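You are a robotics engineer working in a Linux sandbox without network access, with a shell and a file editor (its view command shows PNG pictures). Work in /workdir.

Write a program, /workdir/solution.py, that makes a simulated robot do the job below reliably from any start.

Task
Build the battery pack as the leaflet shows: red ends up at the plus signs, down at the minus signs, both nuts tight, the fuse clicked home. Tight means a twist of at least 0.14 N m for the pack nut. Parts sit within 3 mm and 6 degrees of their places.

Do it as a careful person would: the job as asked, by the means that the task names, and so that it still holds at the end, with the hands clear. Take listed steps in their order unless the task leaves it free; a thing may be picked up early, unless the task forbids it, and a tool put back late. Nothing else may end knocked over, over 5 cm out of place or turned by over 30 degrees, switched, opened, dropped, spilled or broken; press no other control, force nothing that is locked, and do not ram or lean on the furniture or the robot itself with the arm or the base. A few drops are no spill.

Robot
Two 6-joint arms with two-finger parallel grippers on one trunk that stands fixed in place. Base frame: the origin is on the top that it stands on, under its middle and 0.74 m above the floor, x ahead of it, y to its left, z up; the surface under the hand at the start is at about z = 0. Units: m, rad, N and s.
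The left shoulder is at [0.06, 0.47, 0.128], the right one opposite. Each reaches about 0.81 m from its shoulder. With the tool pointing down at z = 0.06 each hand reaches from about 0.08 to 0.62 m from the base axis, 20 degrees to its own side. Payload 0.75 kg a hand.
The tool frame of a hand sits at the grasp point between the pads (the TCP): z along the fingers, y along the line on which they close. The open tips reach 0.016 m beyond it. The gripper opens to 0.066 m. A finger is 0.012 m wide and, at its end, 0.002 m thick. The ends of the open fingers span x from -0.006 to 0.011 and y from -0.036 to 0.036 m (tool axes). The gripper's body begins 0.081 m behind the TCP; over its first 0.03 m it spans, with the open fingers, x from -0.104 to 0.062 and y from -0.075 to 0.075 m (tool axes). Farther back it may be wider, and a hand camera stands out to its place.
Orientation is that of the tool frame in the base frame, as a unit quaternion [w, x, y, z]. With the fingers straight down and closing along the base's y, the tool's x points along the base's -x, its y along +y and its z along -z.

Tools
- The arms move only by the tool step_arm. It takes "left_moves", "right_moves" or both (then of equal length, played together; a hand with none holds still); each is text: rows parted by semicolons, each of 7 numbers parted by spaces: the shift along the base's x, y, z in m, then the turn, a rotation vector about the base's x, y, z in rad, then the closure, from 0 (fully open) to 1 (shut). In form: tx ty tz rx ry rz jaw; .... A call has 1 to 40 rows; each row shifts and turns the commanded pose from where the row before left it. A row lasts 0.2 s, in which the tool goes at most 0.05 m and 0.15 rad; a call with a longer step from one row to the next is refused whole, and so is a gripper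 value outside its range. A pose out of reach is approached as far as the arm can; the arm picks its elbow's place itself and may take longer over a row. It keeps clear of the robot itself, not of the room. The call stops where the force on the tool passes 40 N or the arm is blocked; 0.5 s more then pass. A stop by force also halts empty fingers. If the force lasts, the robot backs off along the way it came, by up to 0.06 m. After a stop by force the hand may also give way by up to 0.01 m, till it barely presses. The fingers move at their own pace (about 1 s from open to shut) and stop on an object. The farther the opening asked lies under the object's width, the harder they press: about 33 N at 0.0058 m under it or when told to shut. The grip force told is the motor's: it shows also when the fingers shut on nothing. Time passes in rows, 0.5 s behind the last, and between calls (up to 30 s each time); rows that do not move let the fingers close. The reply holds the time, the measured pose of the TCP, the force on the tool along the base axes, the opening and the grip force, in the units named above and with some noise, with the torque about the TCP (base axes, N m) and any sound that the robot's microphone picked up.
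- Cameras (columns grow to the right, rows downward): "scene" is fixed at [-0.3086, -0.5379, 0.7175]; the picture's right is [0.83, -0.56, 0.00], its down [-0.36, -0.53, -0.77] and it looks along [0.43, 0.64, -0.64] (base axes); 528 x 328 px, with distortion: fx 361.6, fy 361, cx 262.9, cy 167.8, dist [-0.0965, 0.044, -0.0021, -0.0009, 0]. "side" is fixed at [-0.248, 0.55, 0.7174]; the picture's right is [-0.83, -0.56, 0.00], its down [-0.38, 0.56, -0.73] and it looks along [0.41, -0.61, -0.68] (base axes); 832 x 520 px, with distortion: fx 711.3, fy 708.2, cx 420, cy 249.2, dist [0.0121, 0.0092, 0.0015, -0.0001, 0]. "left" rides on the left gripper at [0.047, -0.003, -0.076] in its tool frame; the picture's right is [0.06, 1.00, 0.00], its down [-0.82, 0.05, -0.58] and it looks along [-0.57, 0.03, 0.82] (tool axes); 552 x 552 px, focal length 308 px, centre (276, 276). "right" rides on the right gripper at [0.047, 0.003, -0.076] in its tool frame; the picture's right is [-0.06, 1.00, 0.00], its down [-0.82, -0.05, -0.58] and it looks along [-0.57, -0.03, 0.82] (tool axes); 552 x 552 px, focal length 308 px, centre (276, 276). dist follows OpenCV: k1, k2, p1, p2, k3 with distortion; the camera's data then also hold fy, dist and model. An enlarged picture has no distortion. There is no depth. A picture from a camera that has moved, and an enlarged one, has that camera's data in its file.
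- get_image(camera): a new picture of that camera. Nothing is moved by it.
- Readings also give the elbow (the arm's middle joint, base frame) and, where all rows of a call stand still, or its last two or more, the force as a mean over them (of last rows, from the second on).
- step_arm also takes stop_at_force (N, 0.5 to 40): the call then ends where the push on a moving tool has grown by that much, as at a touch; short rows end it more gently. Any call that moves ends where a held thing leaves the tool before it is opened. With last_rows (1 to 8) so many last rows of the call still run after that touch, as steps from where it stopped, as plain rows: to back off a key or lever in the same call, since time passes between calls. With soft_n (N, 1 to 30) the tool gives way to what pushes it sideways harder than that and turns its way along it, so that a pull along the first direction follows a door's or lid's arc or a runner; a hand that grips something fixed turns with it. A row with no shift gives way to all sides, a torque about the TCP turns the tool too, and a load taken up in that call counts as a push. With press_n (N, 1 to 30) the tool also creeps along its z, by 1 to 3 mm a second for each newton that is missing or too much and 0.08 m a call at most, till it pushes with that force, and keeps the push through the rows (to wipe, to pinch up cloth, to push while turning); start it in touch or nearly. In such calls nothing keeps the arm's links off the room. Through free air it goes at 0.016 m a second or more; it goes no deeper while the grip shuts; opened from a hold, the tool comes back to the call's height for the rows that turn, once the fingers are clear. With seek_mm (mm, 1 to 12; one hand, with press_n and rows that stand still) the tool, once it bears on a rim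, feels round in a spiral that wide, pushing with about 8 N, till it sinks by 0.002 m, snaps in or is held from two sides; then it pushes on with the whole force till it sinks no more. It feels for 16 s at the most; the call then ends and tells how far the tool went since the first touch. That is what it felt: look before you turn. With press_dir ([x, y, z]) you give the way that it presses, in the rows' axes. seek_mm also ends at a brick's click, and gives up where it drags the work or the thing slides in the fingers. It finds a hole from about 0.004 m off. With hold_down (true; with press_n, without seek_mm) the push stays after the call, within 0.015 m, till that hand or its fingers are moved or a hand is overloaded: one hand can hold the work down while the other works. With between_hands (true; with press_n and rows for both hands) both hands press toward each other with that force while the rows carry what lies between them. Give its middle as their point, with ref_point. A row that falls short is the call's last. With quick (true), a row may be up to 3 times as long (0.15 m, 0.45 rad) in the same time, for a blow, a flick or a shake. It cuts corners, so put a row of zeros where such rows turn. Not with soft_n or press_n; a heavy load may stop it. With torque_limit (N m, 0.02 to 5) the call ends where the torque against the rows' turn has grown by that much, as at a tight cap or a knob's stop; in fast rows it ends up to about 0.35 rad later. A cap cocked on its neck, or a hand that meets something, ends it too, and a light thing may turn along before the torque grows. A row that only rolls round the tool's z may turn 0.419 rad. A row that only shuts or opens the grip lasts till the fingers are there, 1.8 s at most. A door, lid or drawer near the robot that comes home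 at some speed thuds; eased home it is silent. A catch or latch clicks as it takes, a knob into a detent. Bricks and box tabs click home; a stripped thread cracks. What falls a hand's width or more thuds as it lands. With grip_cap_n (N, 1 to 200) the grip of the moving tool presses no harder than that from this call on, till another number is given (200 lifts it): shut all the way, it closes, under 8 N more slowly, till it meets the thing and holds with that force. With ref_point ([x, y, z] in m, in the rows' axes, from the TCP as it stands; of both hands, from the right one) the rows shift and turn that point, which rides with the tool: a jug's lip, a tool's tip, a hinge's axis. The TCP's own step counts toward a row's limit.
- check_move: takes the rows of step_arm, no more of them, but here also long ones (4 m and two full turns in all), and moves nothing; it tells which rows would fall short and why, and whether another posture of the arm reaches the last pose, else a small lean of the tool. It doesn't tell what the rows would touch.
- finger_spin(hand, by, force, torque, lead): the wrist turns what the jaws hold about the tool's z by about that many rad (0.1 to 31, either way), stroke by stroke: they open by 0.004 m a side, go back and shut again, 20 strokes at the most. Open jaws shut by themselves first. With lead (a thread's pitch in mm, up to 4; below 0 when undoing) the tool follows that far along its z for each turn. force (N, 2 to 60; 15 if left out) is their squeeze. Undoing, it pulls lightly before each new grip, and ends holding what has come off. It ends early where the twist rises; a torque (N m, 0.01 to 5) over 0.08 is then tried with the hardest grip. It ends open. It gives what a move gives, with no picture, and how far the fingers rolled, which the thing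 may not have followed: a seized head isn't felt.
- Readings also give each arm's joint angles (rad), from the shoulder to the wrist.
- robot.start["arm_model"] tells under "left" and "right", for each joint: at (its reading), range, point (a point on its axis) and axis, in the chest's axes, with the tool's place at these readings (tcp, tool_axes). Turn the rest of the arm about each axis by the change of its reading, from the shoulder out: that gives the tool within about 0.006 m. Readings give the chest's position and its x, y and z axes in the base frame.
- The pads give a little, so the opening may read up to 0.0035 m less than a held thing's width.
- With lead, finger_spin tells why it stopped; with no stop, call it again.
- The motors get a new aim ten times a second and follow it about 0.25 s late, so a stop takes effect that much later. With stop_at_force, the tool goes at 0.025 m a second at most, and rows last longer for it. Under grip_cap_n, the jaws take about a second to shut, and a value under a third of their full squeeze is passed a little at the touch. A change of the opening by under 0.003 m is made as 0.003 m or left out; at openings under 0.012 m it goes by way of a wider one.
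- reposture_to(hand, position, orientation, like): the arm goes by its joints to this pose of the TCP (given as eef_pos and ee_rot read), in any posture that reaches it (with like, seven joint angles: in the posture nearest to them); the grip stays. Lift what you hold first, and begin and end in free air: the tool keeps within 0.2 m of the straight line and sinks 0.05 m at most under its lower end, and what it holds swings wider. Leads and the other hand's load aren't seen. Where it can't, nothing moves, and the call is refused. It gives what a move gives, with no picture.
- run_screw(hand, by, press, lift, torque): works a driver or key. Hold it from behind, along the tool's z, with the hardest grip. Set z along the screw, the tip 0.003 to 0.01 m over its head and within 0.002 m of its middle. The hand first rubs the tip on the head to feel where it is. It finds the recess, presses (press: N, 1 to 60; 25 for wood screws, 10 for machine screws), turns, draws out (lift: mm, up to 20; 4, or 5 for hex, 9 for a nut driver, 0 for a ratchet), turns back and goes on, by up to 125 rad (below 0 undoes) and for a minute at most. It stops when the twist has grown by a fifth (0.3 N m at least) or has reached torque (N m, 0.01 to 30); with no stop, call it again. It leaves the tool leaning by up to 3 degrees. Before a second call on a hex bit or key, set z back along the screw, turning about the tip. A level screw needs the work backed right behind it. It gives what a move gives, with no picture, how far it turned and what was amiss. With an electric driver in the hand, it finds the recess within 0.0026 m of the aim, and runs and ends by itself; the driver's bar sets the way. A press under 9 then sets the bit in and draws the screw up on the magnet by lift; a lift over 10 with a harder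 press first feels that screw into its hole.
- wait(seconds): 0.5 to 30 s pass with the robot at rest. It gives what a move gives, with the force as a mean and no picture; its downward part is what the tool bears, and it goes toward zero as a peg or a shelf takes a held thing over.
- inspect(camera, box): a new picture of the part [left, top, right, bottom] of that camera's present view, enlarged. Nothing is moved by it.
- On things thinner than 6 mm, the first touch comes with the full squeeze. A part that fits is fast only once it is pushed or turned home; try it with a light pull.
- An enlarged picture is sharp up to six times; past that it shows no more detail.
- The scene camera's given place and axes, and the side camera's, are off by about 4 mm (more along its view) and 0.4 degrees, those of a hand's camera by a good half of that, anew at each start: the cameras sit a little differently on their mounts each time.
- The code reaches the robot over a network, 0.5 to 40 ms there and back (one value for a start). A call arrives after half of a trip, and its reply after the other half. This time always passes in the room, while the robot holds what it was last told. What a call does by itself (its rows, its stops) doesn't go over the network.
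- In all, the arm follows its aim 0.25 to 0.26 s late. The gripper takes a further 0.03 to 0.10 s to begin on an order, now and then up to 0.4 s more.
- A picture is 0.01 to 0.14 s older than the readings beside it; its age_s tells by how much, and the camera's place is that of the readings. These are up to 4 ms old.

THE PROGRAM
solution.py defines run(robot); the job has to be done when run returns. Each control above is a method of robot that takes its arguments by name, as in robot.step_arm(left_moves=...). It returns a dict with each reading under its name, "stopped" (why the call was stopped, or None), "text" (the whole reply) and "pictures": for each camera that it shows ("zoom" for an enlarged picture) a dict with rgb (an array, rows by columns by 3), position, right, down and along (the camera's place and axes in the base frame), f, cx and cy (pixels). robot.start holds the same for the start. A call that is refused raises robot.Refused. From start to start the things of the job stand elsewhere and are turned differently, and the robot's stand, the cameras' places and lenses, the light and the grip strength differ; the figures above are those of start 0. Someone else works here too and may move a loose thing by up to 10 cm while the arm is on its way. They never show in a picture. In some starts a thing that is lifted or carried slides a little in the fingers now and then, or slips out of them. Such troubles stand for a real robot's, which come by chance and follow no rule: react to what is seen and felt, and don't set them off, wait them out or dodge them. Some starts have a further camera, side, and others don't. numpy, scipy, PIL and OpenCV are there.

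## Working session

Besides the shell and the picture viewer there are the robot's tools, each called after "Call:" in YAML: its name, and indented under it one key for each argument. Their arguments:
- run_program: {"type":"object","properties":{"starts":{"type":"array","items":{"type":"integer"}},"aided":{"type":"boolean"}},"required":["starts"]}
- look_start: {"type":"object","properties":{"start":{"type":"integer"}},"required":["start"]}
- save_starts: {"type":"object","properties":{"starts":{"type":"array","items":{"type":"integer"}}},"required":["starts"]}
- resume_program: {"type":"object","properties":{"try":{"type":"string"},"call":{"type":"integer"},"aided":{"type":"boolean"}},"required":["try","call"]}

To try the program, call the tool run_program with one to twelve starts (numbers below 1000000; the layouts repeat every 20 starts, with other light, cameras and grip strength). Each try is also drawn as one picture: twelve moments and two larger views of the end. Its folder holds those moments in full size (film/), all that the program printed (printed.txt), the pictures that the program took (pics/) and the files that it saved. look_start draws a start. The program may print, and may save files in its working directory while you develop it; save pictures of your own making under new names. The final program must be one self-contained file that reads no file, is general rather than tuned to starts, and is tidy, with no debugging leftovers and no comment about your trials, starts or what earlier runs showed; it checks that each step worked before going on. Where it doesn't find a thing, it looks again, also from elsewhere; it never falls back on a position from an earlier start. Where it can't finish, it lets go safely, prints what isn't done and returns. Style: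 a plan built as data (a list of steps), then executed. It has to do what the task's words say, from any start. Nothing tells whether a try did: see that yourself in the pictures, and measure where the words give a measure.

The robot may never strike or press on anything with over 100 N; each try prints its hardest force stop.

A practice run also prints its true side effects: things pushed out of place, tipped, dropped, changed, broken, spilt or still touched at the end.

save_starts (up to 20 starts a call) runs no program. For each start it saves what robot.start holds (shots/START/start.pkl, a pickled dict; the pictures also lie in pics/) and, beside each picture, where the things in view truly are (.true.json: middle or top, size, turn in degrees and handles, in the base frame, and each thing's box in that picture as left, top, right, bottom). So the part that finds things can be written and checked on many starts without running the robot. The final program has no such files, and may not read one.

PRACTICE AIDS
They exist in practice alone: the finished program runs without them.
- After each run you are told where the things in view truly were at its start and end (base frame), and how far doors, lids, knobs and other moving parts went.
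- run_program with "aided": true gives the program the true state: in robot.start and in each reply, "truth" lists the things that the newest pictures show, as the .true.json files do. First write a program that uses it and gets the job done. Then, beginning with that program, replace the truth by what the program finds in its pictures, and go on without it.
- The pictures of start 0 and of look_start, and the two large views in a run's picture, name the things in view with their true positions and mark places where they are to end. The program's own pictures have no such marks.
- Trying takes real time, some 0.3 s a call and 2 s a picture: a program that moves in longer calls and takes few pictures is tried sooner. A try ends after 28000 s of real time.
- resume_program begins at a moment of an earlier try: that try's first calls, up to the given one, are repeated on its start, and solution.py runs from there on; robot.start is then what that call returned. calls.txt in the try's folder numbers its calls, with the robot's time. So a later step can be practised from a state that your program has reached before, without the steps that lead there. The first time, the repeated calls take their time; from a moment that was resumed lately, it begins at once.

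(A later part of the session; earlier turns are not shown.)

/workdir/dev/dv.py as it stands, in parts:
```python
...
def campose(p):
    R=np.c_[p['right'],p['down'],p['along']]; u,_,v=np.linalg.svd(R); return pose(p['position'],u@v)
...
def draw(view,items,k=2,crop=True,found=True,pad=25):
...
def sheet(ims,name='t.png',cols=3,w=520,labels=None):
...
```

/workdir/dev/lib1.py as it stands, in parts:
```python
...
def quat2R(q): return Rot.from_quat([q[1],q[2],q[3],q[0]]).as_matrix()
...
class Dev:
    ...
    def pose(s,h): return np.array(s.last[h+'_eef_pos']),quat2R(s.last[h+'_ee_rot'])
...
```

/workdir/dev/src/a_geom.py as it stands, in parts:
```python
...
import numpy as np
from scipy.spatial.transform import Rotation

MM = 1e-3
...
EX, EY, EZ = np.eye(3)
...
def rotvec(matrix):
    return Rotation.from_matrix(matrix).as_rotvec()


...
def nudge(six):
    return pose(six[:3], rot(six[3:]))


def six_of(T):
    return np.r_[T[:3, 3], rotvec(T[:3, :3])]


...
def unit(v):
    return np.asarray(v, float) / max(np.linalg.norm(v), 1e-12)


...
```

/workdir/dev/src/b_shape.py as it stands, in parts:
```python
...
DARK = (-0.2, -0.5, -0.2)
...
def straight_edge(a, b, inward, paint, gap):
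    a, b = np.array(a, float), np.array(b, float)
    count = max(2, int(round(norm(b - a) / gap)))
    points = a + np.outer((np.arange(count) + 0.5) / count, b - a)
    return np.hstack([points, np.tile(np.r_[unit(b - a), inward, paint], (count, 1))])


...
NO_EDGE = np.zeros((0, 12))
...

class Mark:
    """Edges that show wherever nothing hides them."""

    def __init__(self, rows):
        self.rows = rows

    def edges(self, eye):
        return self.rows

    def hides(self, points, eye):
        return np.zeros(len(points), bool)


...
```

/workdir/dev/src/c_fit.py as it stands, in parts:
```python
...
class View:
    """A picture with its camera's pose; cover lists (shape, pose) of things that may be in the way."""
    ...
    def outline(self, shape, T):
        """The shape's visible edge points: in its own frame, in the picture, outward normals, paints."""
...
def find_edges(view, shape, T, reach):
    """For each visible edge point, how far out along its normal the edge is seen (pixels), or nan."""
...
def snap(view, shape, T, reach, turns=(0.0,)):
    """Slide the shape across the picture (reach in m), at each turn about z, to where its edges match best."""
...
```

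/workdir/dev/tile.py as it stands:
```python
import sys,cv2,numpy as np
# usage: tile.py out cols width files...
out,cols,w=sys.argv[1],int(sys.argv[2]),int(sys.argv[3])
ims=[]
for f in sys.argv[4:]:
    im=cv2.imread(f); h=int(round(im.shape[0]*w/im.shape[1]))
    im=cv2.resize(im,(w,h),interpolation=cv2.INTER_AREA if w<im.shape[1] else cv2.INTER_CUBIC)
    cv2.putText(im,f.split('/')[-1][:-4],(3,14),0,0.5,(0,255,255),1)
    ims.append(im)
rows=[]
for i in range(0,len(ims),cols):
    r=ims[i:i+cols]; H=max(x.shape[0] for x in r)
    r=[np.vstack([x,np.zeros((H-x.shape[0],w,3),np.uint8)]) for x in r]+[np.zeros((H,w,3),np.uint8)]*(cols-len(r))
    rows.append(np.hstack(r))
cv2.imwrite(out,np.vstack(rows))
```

View /workdir/dev/t.png

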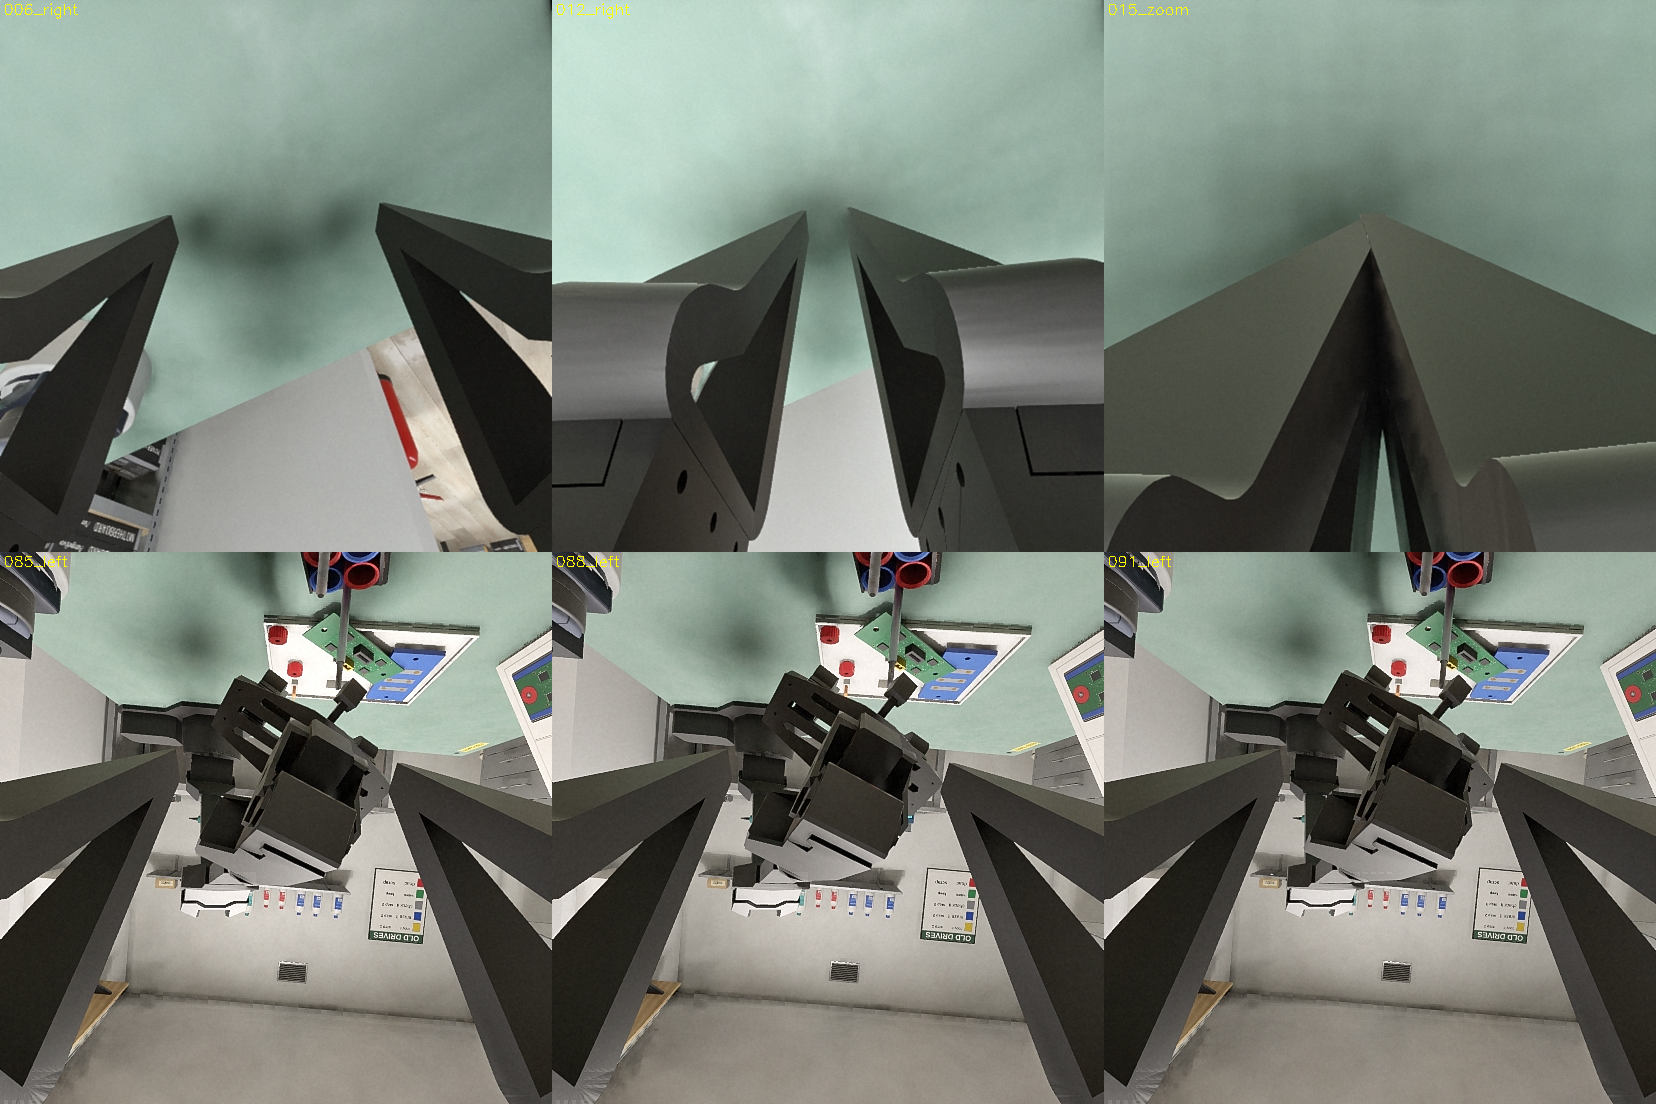

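View /workdir/dev/t2.png

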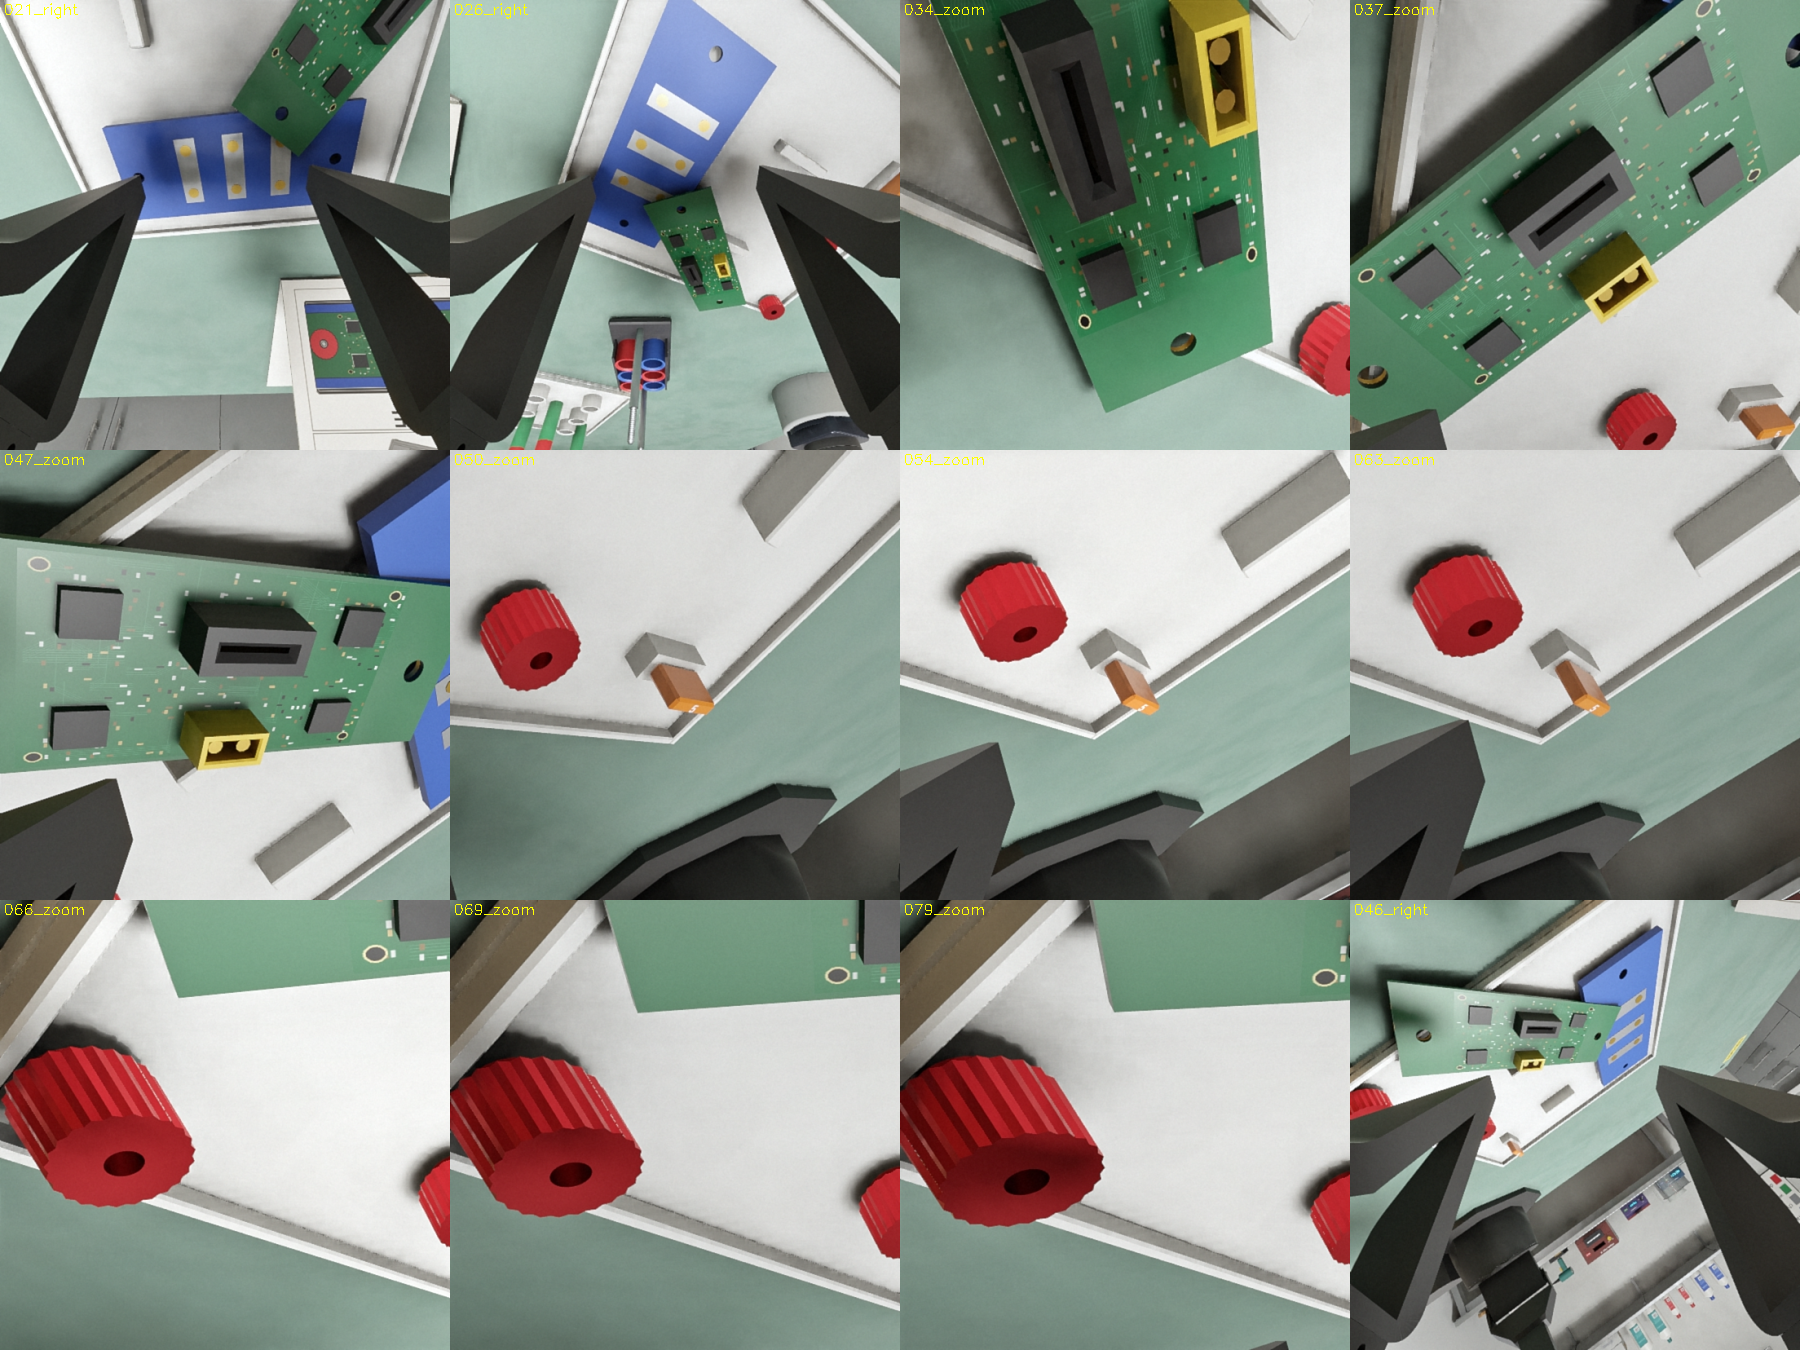

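```bash
cd /workdir/dev; python3 - <<'E'
from dv import *
L=pickle.load(open('../runs/007_start12/log.pkl','rb'))['log']
for i,l in enumerate(L):
    if 'qc' in l and 'right_moves' in l['args'] and 30<i<80:
        extra=[x for x in l['reply']['text'].split('\n') if not x.startswith(('time','left','right_','chest','right joints'))]
        print(i,np.degrees(l['qc']['right']).round(0),np.degrees(l['q']['right']).round(0),extra)
E
```

```text
32 [  57.   14.  101.   -0.   65. -429.] [  73.   37.   73.  -30.  102. -175.] ['right hand out of reach, approached as far as the arm can: row 7 (row 7: joint 6 at its end (1 is at the shoulder); short by 0.002 m and 0.122 rad)']
35 [  57.   15.  102.   -0.   63. -606.] [  73.   37.   74.  -30.  101. -175.] ['right hand out of reach, approached as far as the arm can: row 1 (row 1: joint 6 at its end (1 is at the shoulder); short by 0.001 m and 0.122 rad)']
38 [  38.    3.  133.   64.   34. -824.] [  74.   35.   77.  -32.   98. -175.] ['right hand out of reach, approached as far as the arm can: row 1 (row 1: joint 6 at its end (1 is at the shoulder); short by 0.001 m and 0.07 rad)']
41 [  55.   -6.  130.    0.   56. -665.] [  65.   43.   64.  -10.  125. -160.] ['right hand out of reach, approached as far as the arm can: row 6 (row 6: joint 5 at its end (1 is at the shoulder); short by 0.003 m and 0.052 rad)']
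44 [  55.   -6.  130.   -0.   56. -740.] [  71.   41.   71.  -23.  118. -175.] ['right hand out of reach, approached as far as the arm can: row 4 (row 4: joint 6 at its end (1 is at the shoulder); short by 0.001 m and 0.122 rad)']
47 [  55.   -7.  129.   -0.   58. -791.] [  71.   41.   72.  -23.  117. -175.] ['right hand out of reach, approached as far as the arm can: row 1 (row 1: joint 6 at its end (1 is at the shoulder); short by 0.002 m and 0.122 rad)']
50 [  55.   -6.  130.   -0.   56. -968.] [  72.   40.   73.  -24.  117. -175.] ['right hand out of reach, approached as far as the arm can: row 1 (row 1: joint 6 at its end (1 is at the shoulder); short by 0.001 m and 0.122 rad)']
53 [   22.   -15.   155.    62.    42. -1197.] [  73.   39.   75.  -26.  114. -175.] ['right hand out of reach, approached as far as the arm can: row 1 (row 1: joint 6 at its end (1 is at the shoulder); short by 0.002 m and 0.07 rad)']
56 [   69.    11.   109.     0.    60. -1011.] [  71.   45.   63.  -20.  125. -173.] ['right hand out of reach, approached as far as the arm can: row 2 (row 2: joint 5 at its end (1 is at the shoulder); short by 0.007 m and 0.052 rad)']
59 [   69.    11.   109.    -0.    60. -1086.] [  72.   45.   64.  -22.  124. -175.] ['right hand out of reach, approached as far as the arm can: row 1 (row 1: joint 5, 6 at its end (1 is at the shoulder); short by 0.001 m and 0.052 rad)']
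62 [   69.    10.   108.    -0.    62. -1137.] [  72.   45.   64.  -22.  124. -175.] ['right hand out of reach, approached as far as the arm can: row 1 (row 1: joint 5, 6 at its end (1 is at the shoulder); short by 0.002 m and 0.122 rad)']
65 [   69.    11.   109.    -0.    60. -1314.] [  72.   45.   65.  -22.  123. -175.] ['right hand out of reach, approached as far as the arm can: row 1 (row 1: joint 6 at its end (1 is at the shoulder); short by 0.001 m and 0.122 rad)']
68 [   55.    -4.   144.    76.    23. -1544.] [  74.   44.   68.  -24.  120. -175.] ['right hand out of reach, approached as far as the arm can: row 1 (row 1: joint 6 at its end (1 is at the shoulder); short by 0.002 m and 0.07 rad)']
71 [   70.    20.    74.    -0.    86. -1370.] [  72.   45.   63.  -22.  125. -175.] ['right hand out of reach, approached as far as the arm can: row 1 (row 1: joint 5, 6 at its end (1 is at the shoulder); short by 0.005 m and 0.035 rad)']
74 [   70.    20.    74.    -0.    86. -1370.] [  72.   45.   62.  -22.  126. -175.] []
77 [   70.    20.    74.    -0.    86. -1460.] [  73.   45.   63.  -23.  125. -175.] ['right hand out of reach, approached as far as the arm can: row 1 (row 1: joint 5, 6 at its end (1 is at the shoulder); short by 0.001 m and 0.105 rad)']
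```

```bash
cd /workdir/dev; python3 - <<'E'
from dv import *
from kin import quat2R
for h in('left','right'):
    Ms=[]
    for s in range(20):
        d=pickle.load(open(f'../shots/{s}/start.pkl','rb')); m=d['arm_model'][h]
        Ms.append(six_of(inv(pose(d[h+'_eef_pos'],quat2R(d[h+'_ee_rot'])))@campose(d['pictures'][h])))
    print(h,np.mean(Ms,0).round(5).tolist(),np.std(Ms,0).round(5).tolist()); print(rot(np.mean(Ms,0)[3:]).T.round(4).tolist())
print([ (pickle.load(open(f'../shots/{s}/start.pkl','rb'))['chest position']) for s in range(5)])
L=pickle.load(open('../runs/007_start12/log.pkl','rb'))['log']
print([(l['state']['right_gripper_width'],l['state']['right_grasp_force'],l['state']['time']) for l in L if l['tag']=='fingers'])
E
cd ../runs/007_start12/pics;  python3 /workdir/dev/tile.py /workdir/dev/t.png 2 828 008_right.png 010_right.png
```

```text
left [0.04705, -0.00273, -0.07558, -0.49044, -0.46129, 1.45982] [0.00041, 0.00044, 0.00016, 0.00122, 0.00165, 0.00089]
[[0.0597, 0.9982, -0.0005], [-0.8167, 0.0486, -0.575], [-0.574, 0.0347, 0.8181]]
right [0.04693, 0.00295, -0.07605, -0.46907, -0.49763, 1.57467] [0.00054, 0.00058, 0.00019, 0.00097, 0.00103, 0.00128]
[[-0.0599, 0.9982, -0.0003], [-0.8168, -0.0492, -0.5749], [-0.5739, -0.0342, 0.8182]]
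[[-0.0, 0.0, 0.128], [0.0, -0.0001, 0.128], [-0.0, 0.0, 0.1282], [0.0001, 0.0001, 0.1282], [-0.0, -0.0, 0.1281]]
[(0.0659, 0.1, 8.3), (0.0461, 0.1, 9.3), (0.0259, 0.1, 10.4), (0.013, 0.0, 11.4), (0.0, 26.1, 12.4), (0.0, 26.1, 12.4)]
```

View /workdir/dev/t.png

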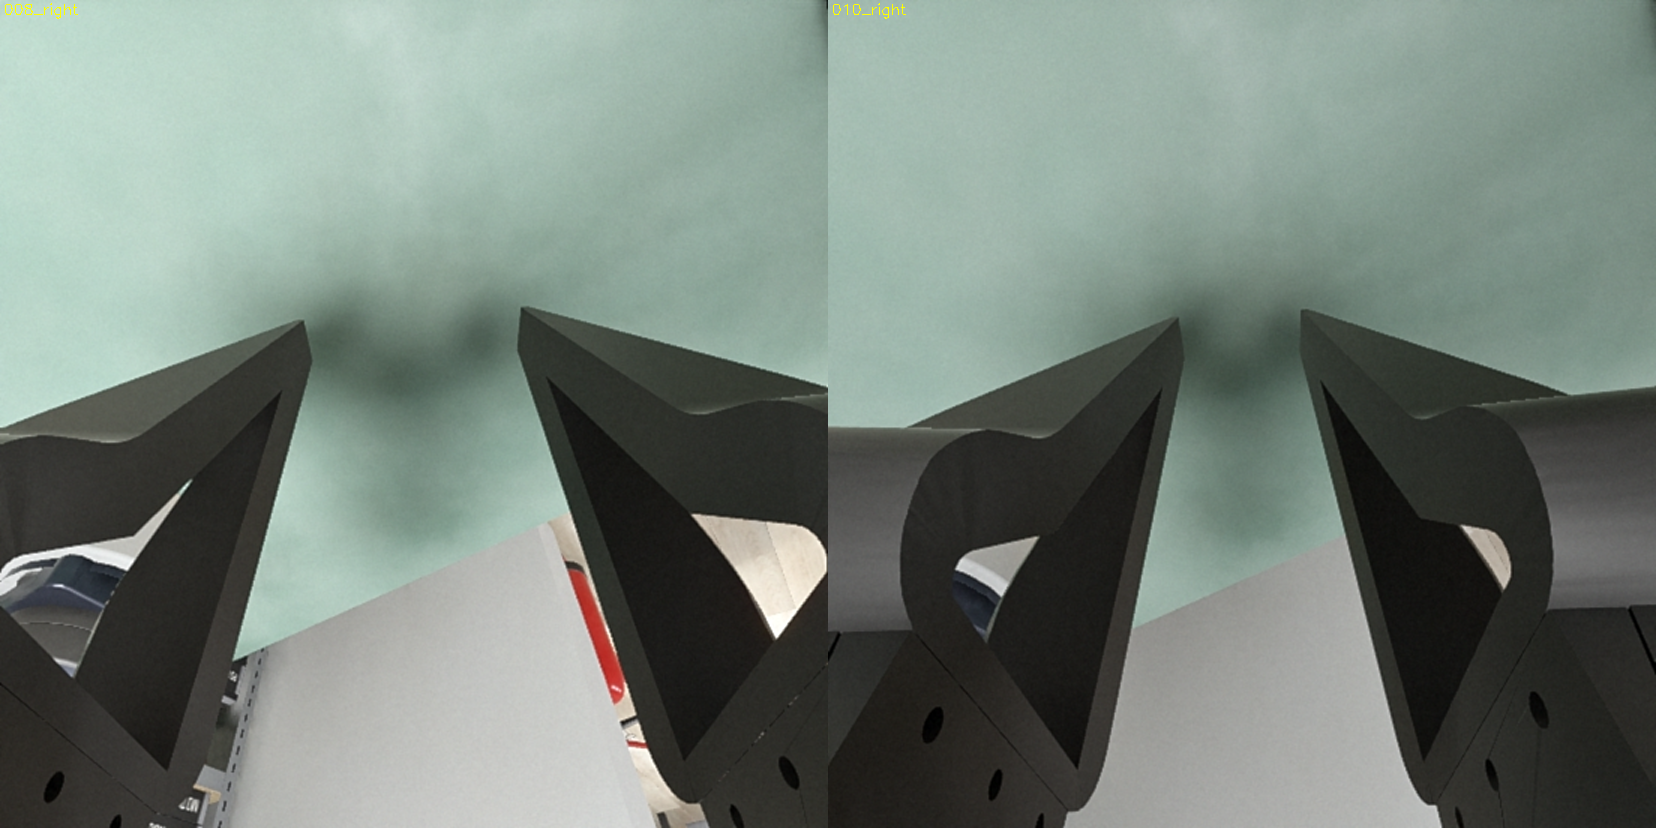

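```bash
cd /workdir/dev; cat > t5.py <<'E'
from dv import *
M=nudge(np.array([0.047,0.003,-0.076,-0.46907,-0.49763,1.57467]))
def tri(obs):
    A=np.zeros((3,3));b=np.zeros(3)
    for sg,w,(u,v) in obs:
        d=unit(M[:3,:3]@[(u-276)/308.4,(v-276)/308.4,1]); o=M[:3,3]-[0,sg*w/2,0]
        Q=np.eye(3)-np.outer(d,d); A+=Q;b+=Q@o
    return np.linalg.solve(A,b)*1e3
a=lambda u,v:(u/1.5,v/1.5); c=lambda u,v:((u-828)/1.5,v/1.5)
W=[.0659,.0461,.0259,.013]
for n,sg,pts in [('A',-1,[(171.5,215),a(303,320),c(1178,317),(806-552,211)]),('B',-1,[(179,241),a(312,359),c(1184,357),None]),('C',-1,[(20,297),a(122,442),c(1045,438),(738-552,290)]),
 ('D',-1,[(153,263),a(280,393),c(1161,390),(797-552,258)]),('E',-1,[(56,514),a(166,771),c(1078,769),(752-552,512)]),('G',-1,[None,a(40,435),c(987,430),(710-552,284)]),('H',-1,[None,None,c(900,565),(666-552,372)]),('I',-1,[None,None,c(915,632),(675-552,419)]),
 ('A',1,[(381,203),a(522,307),c(1302,309),(848-552,207)]),('B',1,[(376,232),a(518,349),c(1300,350),None]),('C',1,[(532,272),a(695,413),c(1421,418),(901-552,281)]),('E',1,[(516,504),a(685,760),c(1424,760),(913-552,507)]),('F',1,[(526,533),a(695,803),c(1430,805),(921-552,539)])]:
    print(n,sg,tri([(sg,w,p) for w,p in zip(W,pts) if p]))
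E
python3 t5.py; python3 - <<'E'
import cv2
ims=[cv2.imread(f'/workdir/runs/003_start9/pics/008_zoom.png')[90:360,660:832]]
ims.append(cv2.imread('/workdir/shots/13/pics/000_side.png')[60:290,140:370])
ims.append(cv2.imread('/workdir/shots/13/pics/000_side.png')[0:200,470:690])
import numpy as np
cv2.imwrite('/workdir/dev/t.png',np.hstack([cv2.resize(i,(int(i.shape[1]*600/i.shape[0]),600),interpolation=cv2.INTER_CUBIC) for i in ims]))
E
```

```text
A -1 [ 8.31  0.16 15.87]
B -1 [-1.6  -0.04 16.88]
C -1 [ 18.75  -6.14 -38.2 ]
D -1 [ 1.5  -2.06 -1.77]
E -1 [-17.95  -7.73 -55.19]
G -1 [ 25.43  -6.26 -45.68]
H -1 [ 23.49  -7.39 -57.25]
I -1 [ 19.48  -6.97 -59.55]
A 1 [ 8.59  0.41 15.76]
B 1 [-0.79 -0.07 14.92]
C 1 [ 19.42   5.88 -38.88]
E 1 [-17.96   7.42 -55.17]
F 1 [-20.65   7.86 -58.57]
```

View /workdir/dev/t.png

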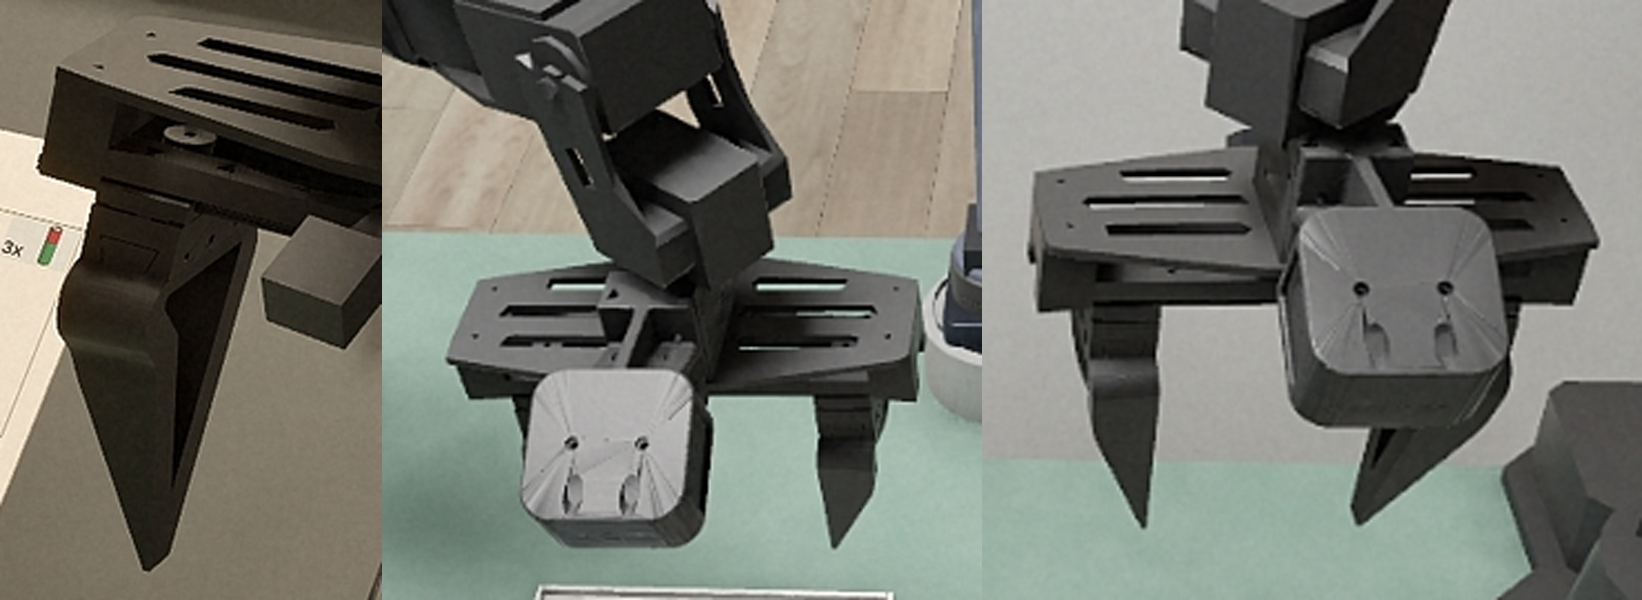

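```bash
cd /workdir/dev; python3 - <<'E'
s=open('src/a_geom.py').read()
s=s.replace("from scipy.spatial.transform import Rotation","from scipy.spatial import ConvexHull\nfrom scipy.spatial.transform import Rotation")
open('src/a_geom.py','w').write(s)
s=open('src/b_shape.py').read()
s=s.replace('''class Mark:''','''class Wedge:
    """The convex hull of some corners; it only hides things."""

    def __init__(self, corners):
        self.faces = ConvexHull(np.array(corners) * MM).equations

    def edges(self, eye):
        return NO_EDGE

    def hides(self, points, eye):
        height, rate = points @ self.faces[:, :3].T + self.faces[:, 3], (eye - points) @ self.faces[:, :3].T
        cross = -height / np.where(np.abs(rate) < 1e-12, 1e-12, rate)
        return np.where(rate < 0, cross, 0).max(1) < np.where(rate >= 0, cross, 1).min(1)


class Mark:''')
open('src/b_shape.py','w').write(s)
E
cat > t6.py <<'E'
from dv import *
MOUNT={'left':nudge(np.array([0.047,-0.003,-0.076,-0.49044,-0.46129,1.45982])),'right':nudge(np.array([0.047,0.003,-0.076,-0.46907,-0.49763,1.57467]))}
def tips(d,w=0.066):
    out=[]
    for s in(-1,1):
        P=lambda x,y,z:np.array([x*MM,s*(w/2+y*MM),z*MM])
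        A,B=P(d['ax'],0,16),P(d['bx'],0,16)
        out+=[straight_edge(A,B,-EZ,DARK,0.7*MM),straight_edge(B,P(d['ex'],3.2,-14),EX+s*EY,DARK,1.5*MM),straight_edge(P(d['ax'],d['oy0'],16),P(d['ax']+6,d['oy'],-14),-EX-EZ,DARK,1.5*MM)]
    return [Mark(np.vstack(out))]
d=dict(ax=8.4,bx=-1.5,ex=-9.4,oy0=1,oy=15)
obs=[]
for i,w in zip((6,8,10,12),[.0659,.0461,.0259,.013]):
    p=dict(rgb=cv2.imread(f'../runs/007_start12/pics/{i:03d}_right.png')[:,:,::-1],f=308.4,cx=276,cy=276); obs.append((View(p,MOUNT['right']),w))
from scipy.optimize import least_squares
keys=list(d)
x=np.r_[list(d.values()),0,0,0]
for reach in(12,8,4,3,2,2):
    A=[];r=[]
    for v,w in obs:
        mk=lambda x:(tips(dict(zip(keys,x[:5])),w),pose(x[5:]*MM))
        S,T=mk(x); P,px,n,f=find_edges(v,S,T,reach); ok=np.isfinite(f); c=[]
        for k in range(8):
            S2,T2=mk(x+1e-4*np.eye(8)[k]); c.append(np.sum((v.outline(S2,T2)[1]-px)*n,1)*1e4)
        A.append(np.stack(c,1)[ok]); r.append(f[ok])
    A=np.vstack(A); r=np.concatenate(r); wt=1/(1+(r/(reach/2))**2); x+=np.linalg.solve(A.T@(wt[:,None]*A)+np.diag([10,.01,.01,.01,.01,.01,.01,.01]),A.T@(wt*r))
print(x,np.median(abs(r)))
d=dict(zip(keys,x[:5])); S=tips(d); ims=[draw(obs[0][0],[(tips(d,.0659),pose(x[5:]*MM))],3)]
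for h in MOUNT:
    o=[]
    for s in range(20):
        v=View(pickle.load(open(f'../shots/{s}/start.pkl','rb'))['pictures'][h],MOUNT[h])
        T=snap(v,S,np.eye(4),.006); F=fit([v],S,T,[.003]*3+[.003]*3,np.eye(4)); o.append(np.r_[F.pose[:3,3]*1e3,np.degrees(rotvec(F.pose[:3,:3])),F.share])
    o=np.array(o); print(o.T); print(np.median(o,0),o.std(0)); ims.append(draw(v,[(S,F.pose)],3))
sheet(ims)
E
python3 t6.py
```

```text
[  8.4   -1.5  -12.72   2.06  14.87  -0.29   0.08   0.18] 0.13729236031889824
[[-3.6   1.47 -0.67 -0.01 -1.31 -1.06 -4.25 -1.25 -0.7   0.03 -0.79  2.22  3.59 -1.13 -2.81  0.54 -1.02 -1.86 -0.71  2.39]
 [ 0.06  0.53  1.11  1.54 -1.38  0.23 -1.55 -0.77 -0.63 -1.23 -0.95  3.69  2.7   0.17 -0.54 -0.25  0.08 -0.89  0.66  2.36]
 [-1.3   0.56 -0.94 -0.98  1.46  0.47 -1.09  0.75 -1.35 -3.73 -0.63 -4.86 -4.7   1.28  1.84  1.98  2.32  4.74  0.04 -0.33]
 [ 0.04 -0.04 -0.   -0.07  0.1   0.06  0.02 -0.    0.05  0.04 -0.12 -0.05 -0.02  0.05 -0.13  0.04  0.02 -0.01  0.02 -0.13]
 [-0.08 -0.02 -0.03  0.03 -0.08 -0.03 -0.05 -0.07 -0.07 -0.14 -0.05 -0.03 -0.05 -0.06 -0.   -0.02 -0.04  0.02 -0.04 -0.1 ]
 [ 0.05  0.1   0.1   0.13 -0.08 -0.03  0.02  0.09 -0.02 -0.02  0.23  0.14  0.13  0.03  0.29 -0.09  0.    0.11  0.09  0.24]
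 [ 1.    0.59  1.    0.99  1.    0.97  0.97  1.    1.    0.99  1.    0.98  0.98  1.    0.89  1.    0.91  0.98  0.96  0.7 ]]
[-0.75  0.07 -0.14  0.01 -0.05  0.09  0.99] [1.89 1.39 2.3  0.06 0.04 0.1  0.11]
[[ 2.12  3.22  2.38  2.94  0.05 -1.48  0.16 -0.98 -3.   -3.63  1.78 -2.95 -0.26 -2.12 -1.18 -0.66  0.28  1.3  -1.36  1.74]
 [-1.74 -0.9   1.92  0.86  1.24  0.88  3.44  0.17  0.88  1.04  0.52  1.88  0.05 -0.76  1.18  1.29  1.61 -1.01  1.06  1.4 ]
 [-0.03  0.5   0.83 -2.67 -0.99  1.63 -2.82 -0.13  0.27  2.81 -2.21 -0.14  0.07  0.91 -1.33  4.49  1.17  1.61 -1.76 -4.86]
 [ 0.16 -0.09 -0.06  0.05  0.03  0.03  0.04 -0.06 -0.04 -0.02 -0.16  0.01 -0.06  0.04 -0.06 -0.02 -0.09 -0.01 -0.    0.1 ]
 [-0.06  0.02 -0.04  0.05 -0.03 -0.06 -0.06 -0.08 -0.05 -0.08 -0.08 -0.05 -0.   -0.04 -0.09 -0.01 -0.09  0.02 -0.03 -0.07]
 [-0.36  0.14 -0.03 -0.22 -0.12 -0.1  -0.13  0.07  0.03 -0.04  0.24 -0.16 -0.01 -0.04  0.02 -0.02  0.11  0.02 -0.07 -0.14]
 [ 0.73  0.8   0.98  0.99  0.9   0.95  0.95  0.98  0.98  1.    0.71  0.96  0.97  1.    1.    0.98  0.84  0.74  0.92  1.  ]]
[-0.11  0.96  0.02 -0.01 -0.05 -0.04  0.97] [1.99 1.17 2.07 0.07 0.04 0.13 0.1 ]
```

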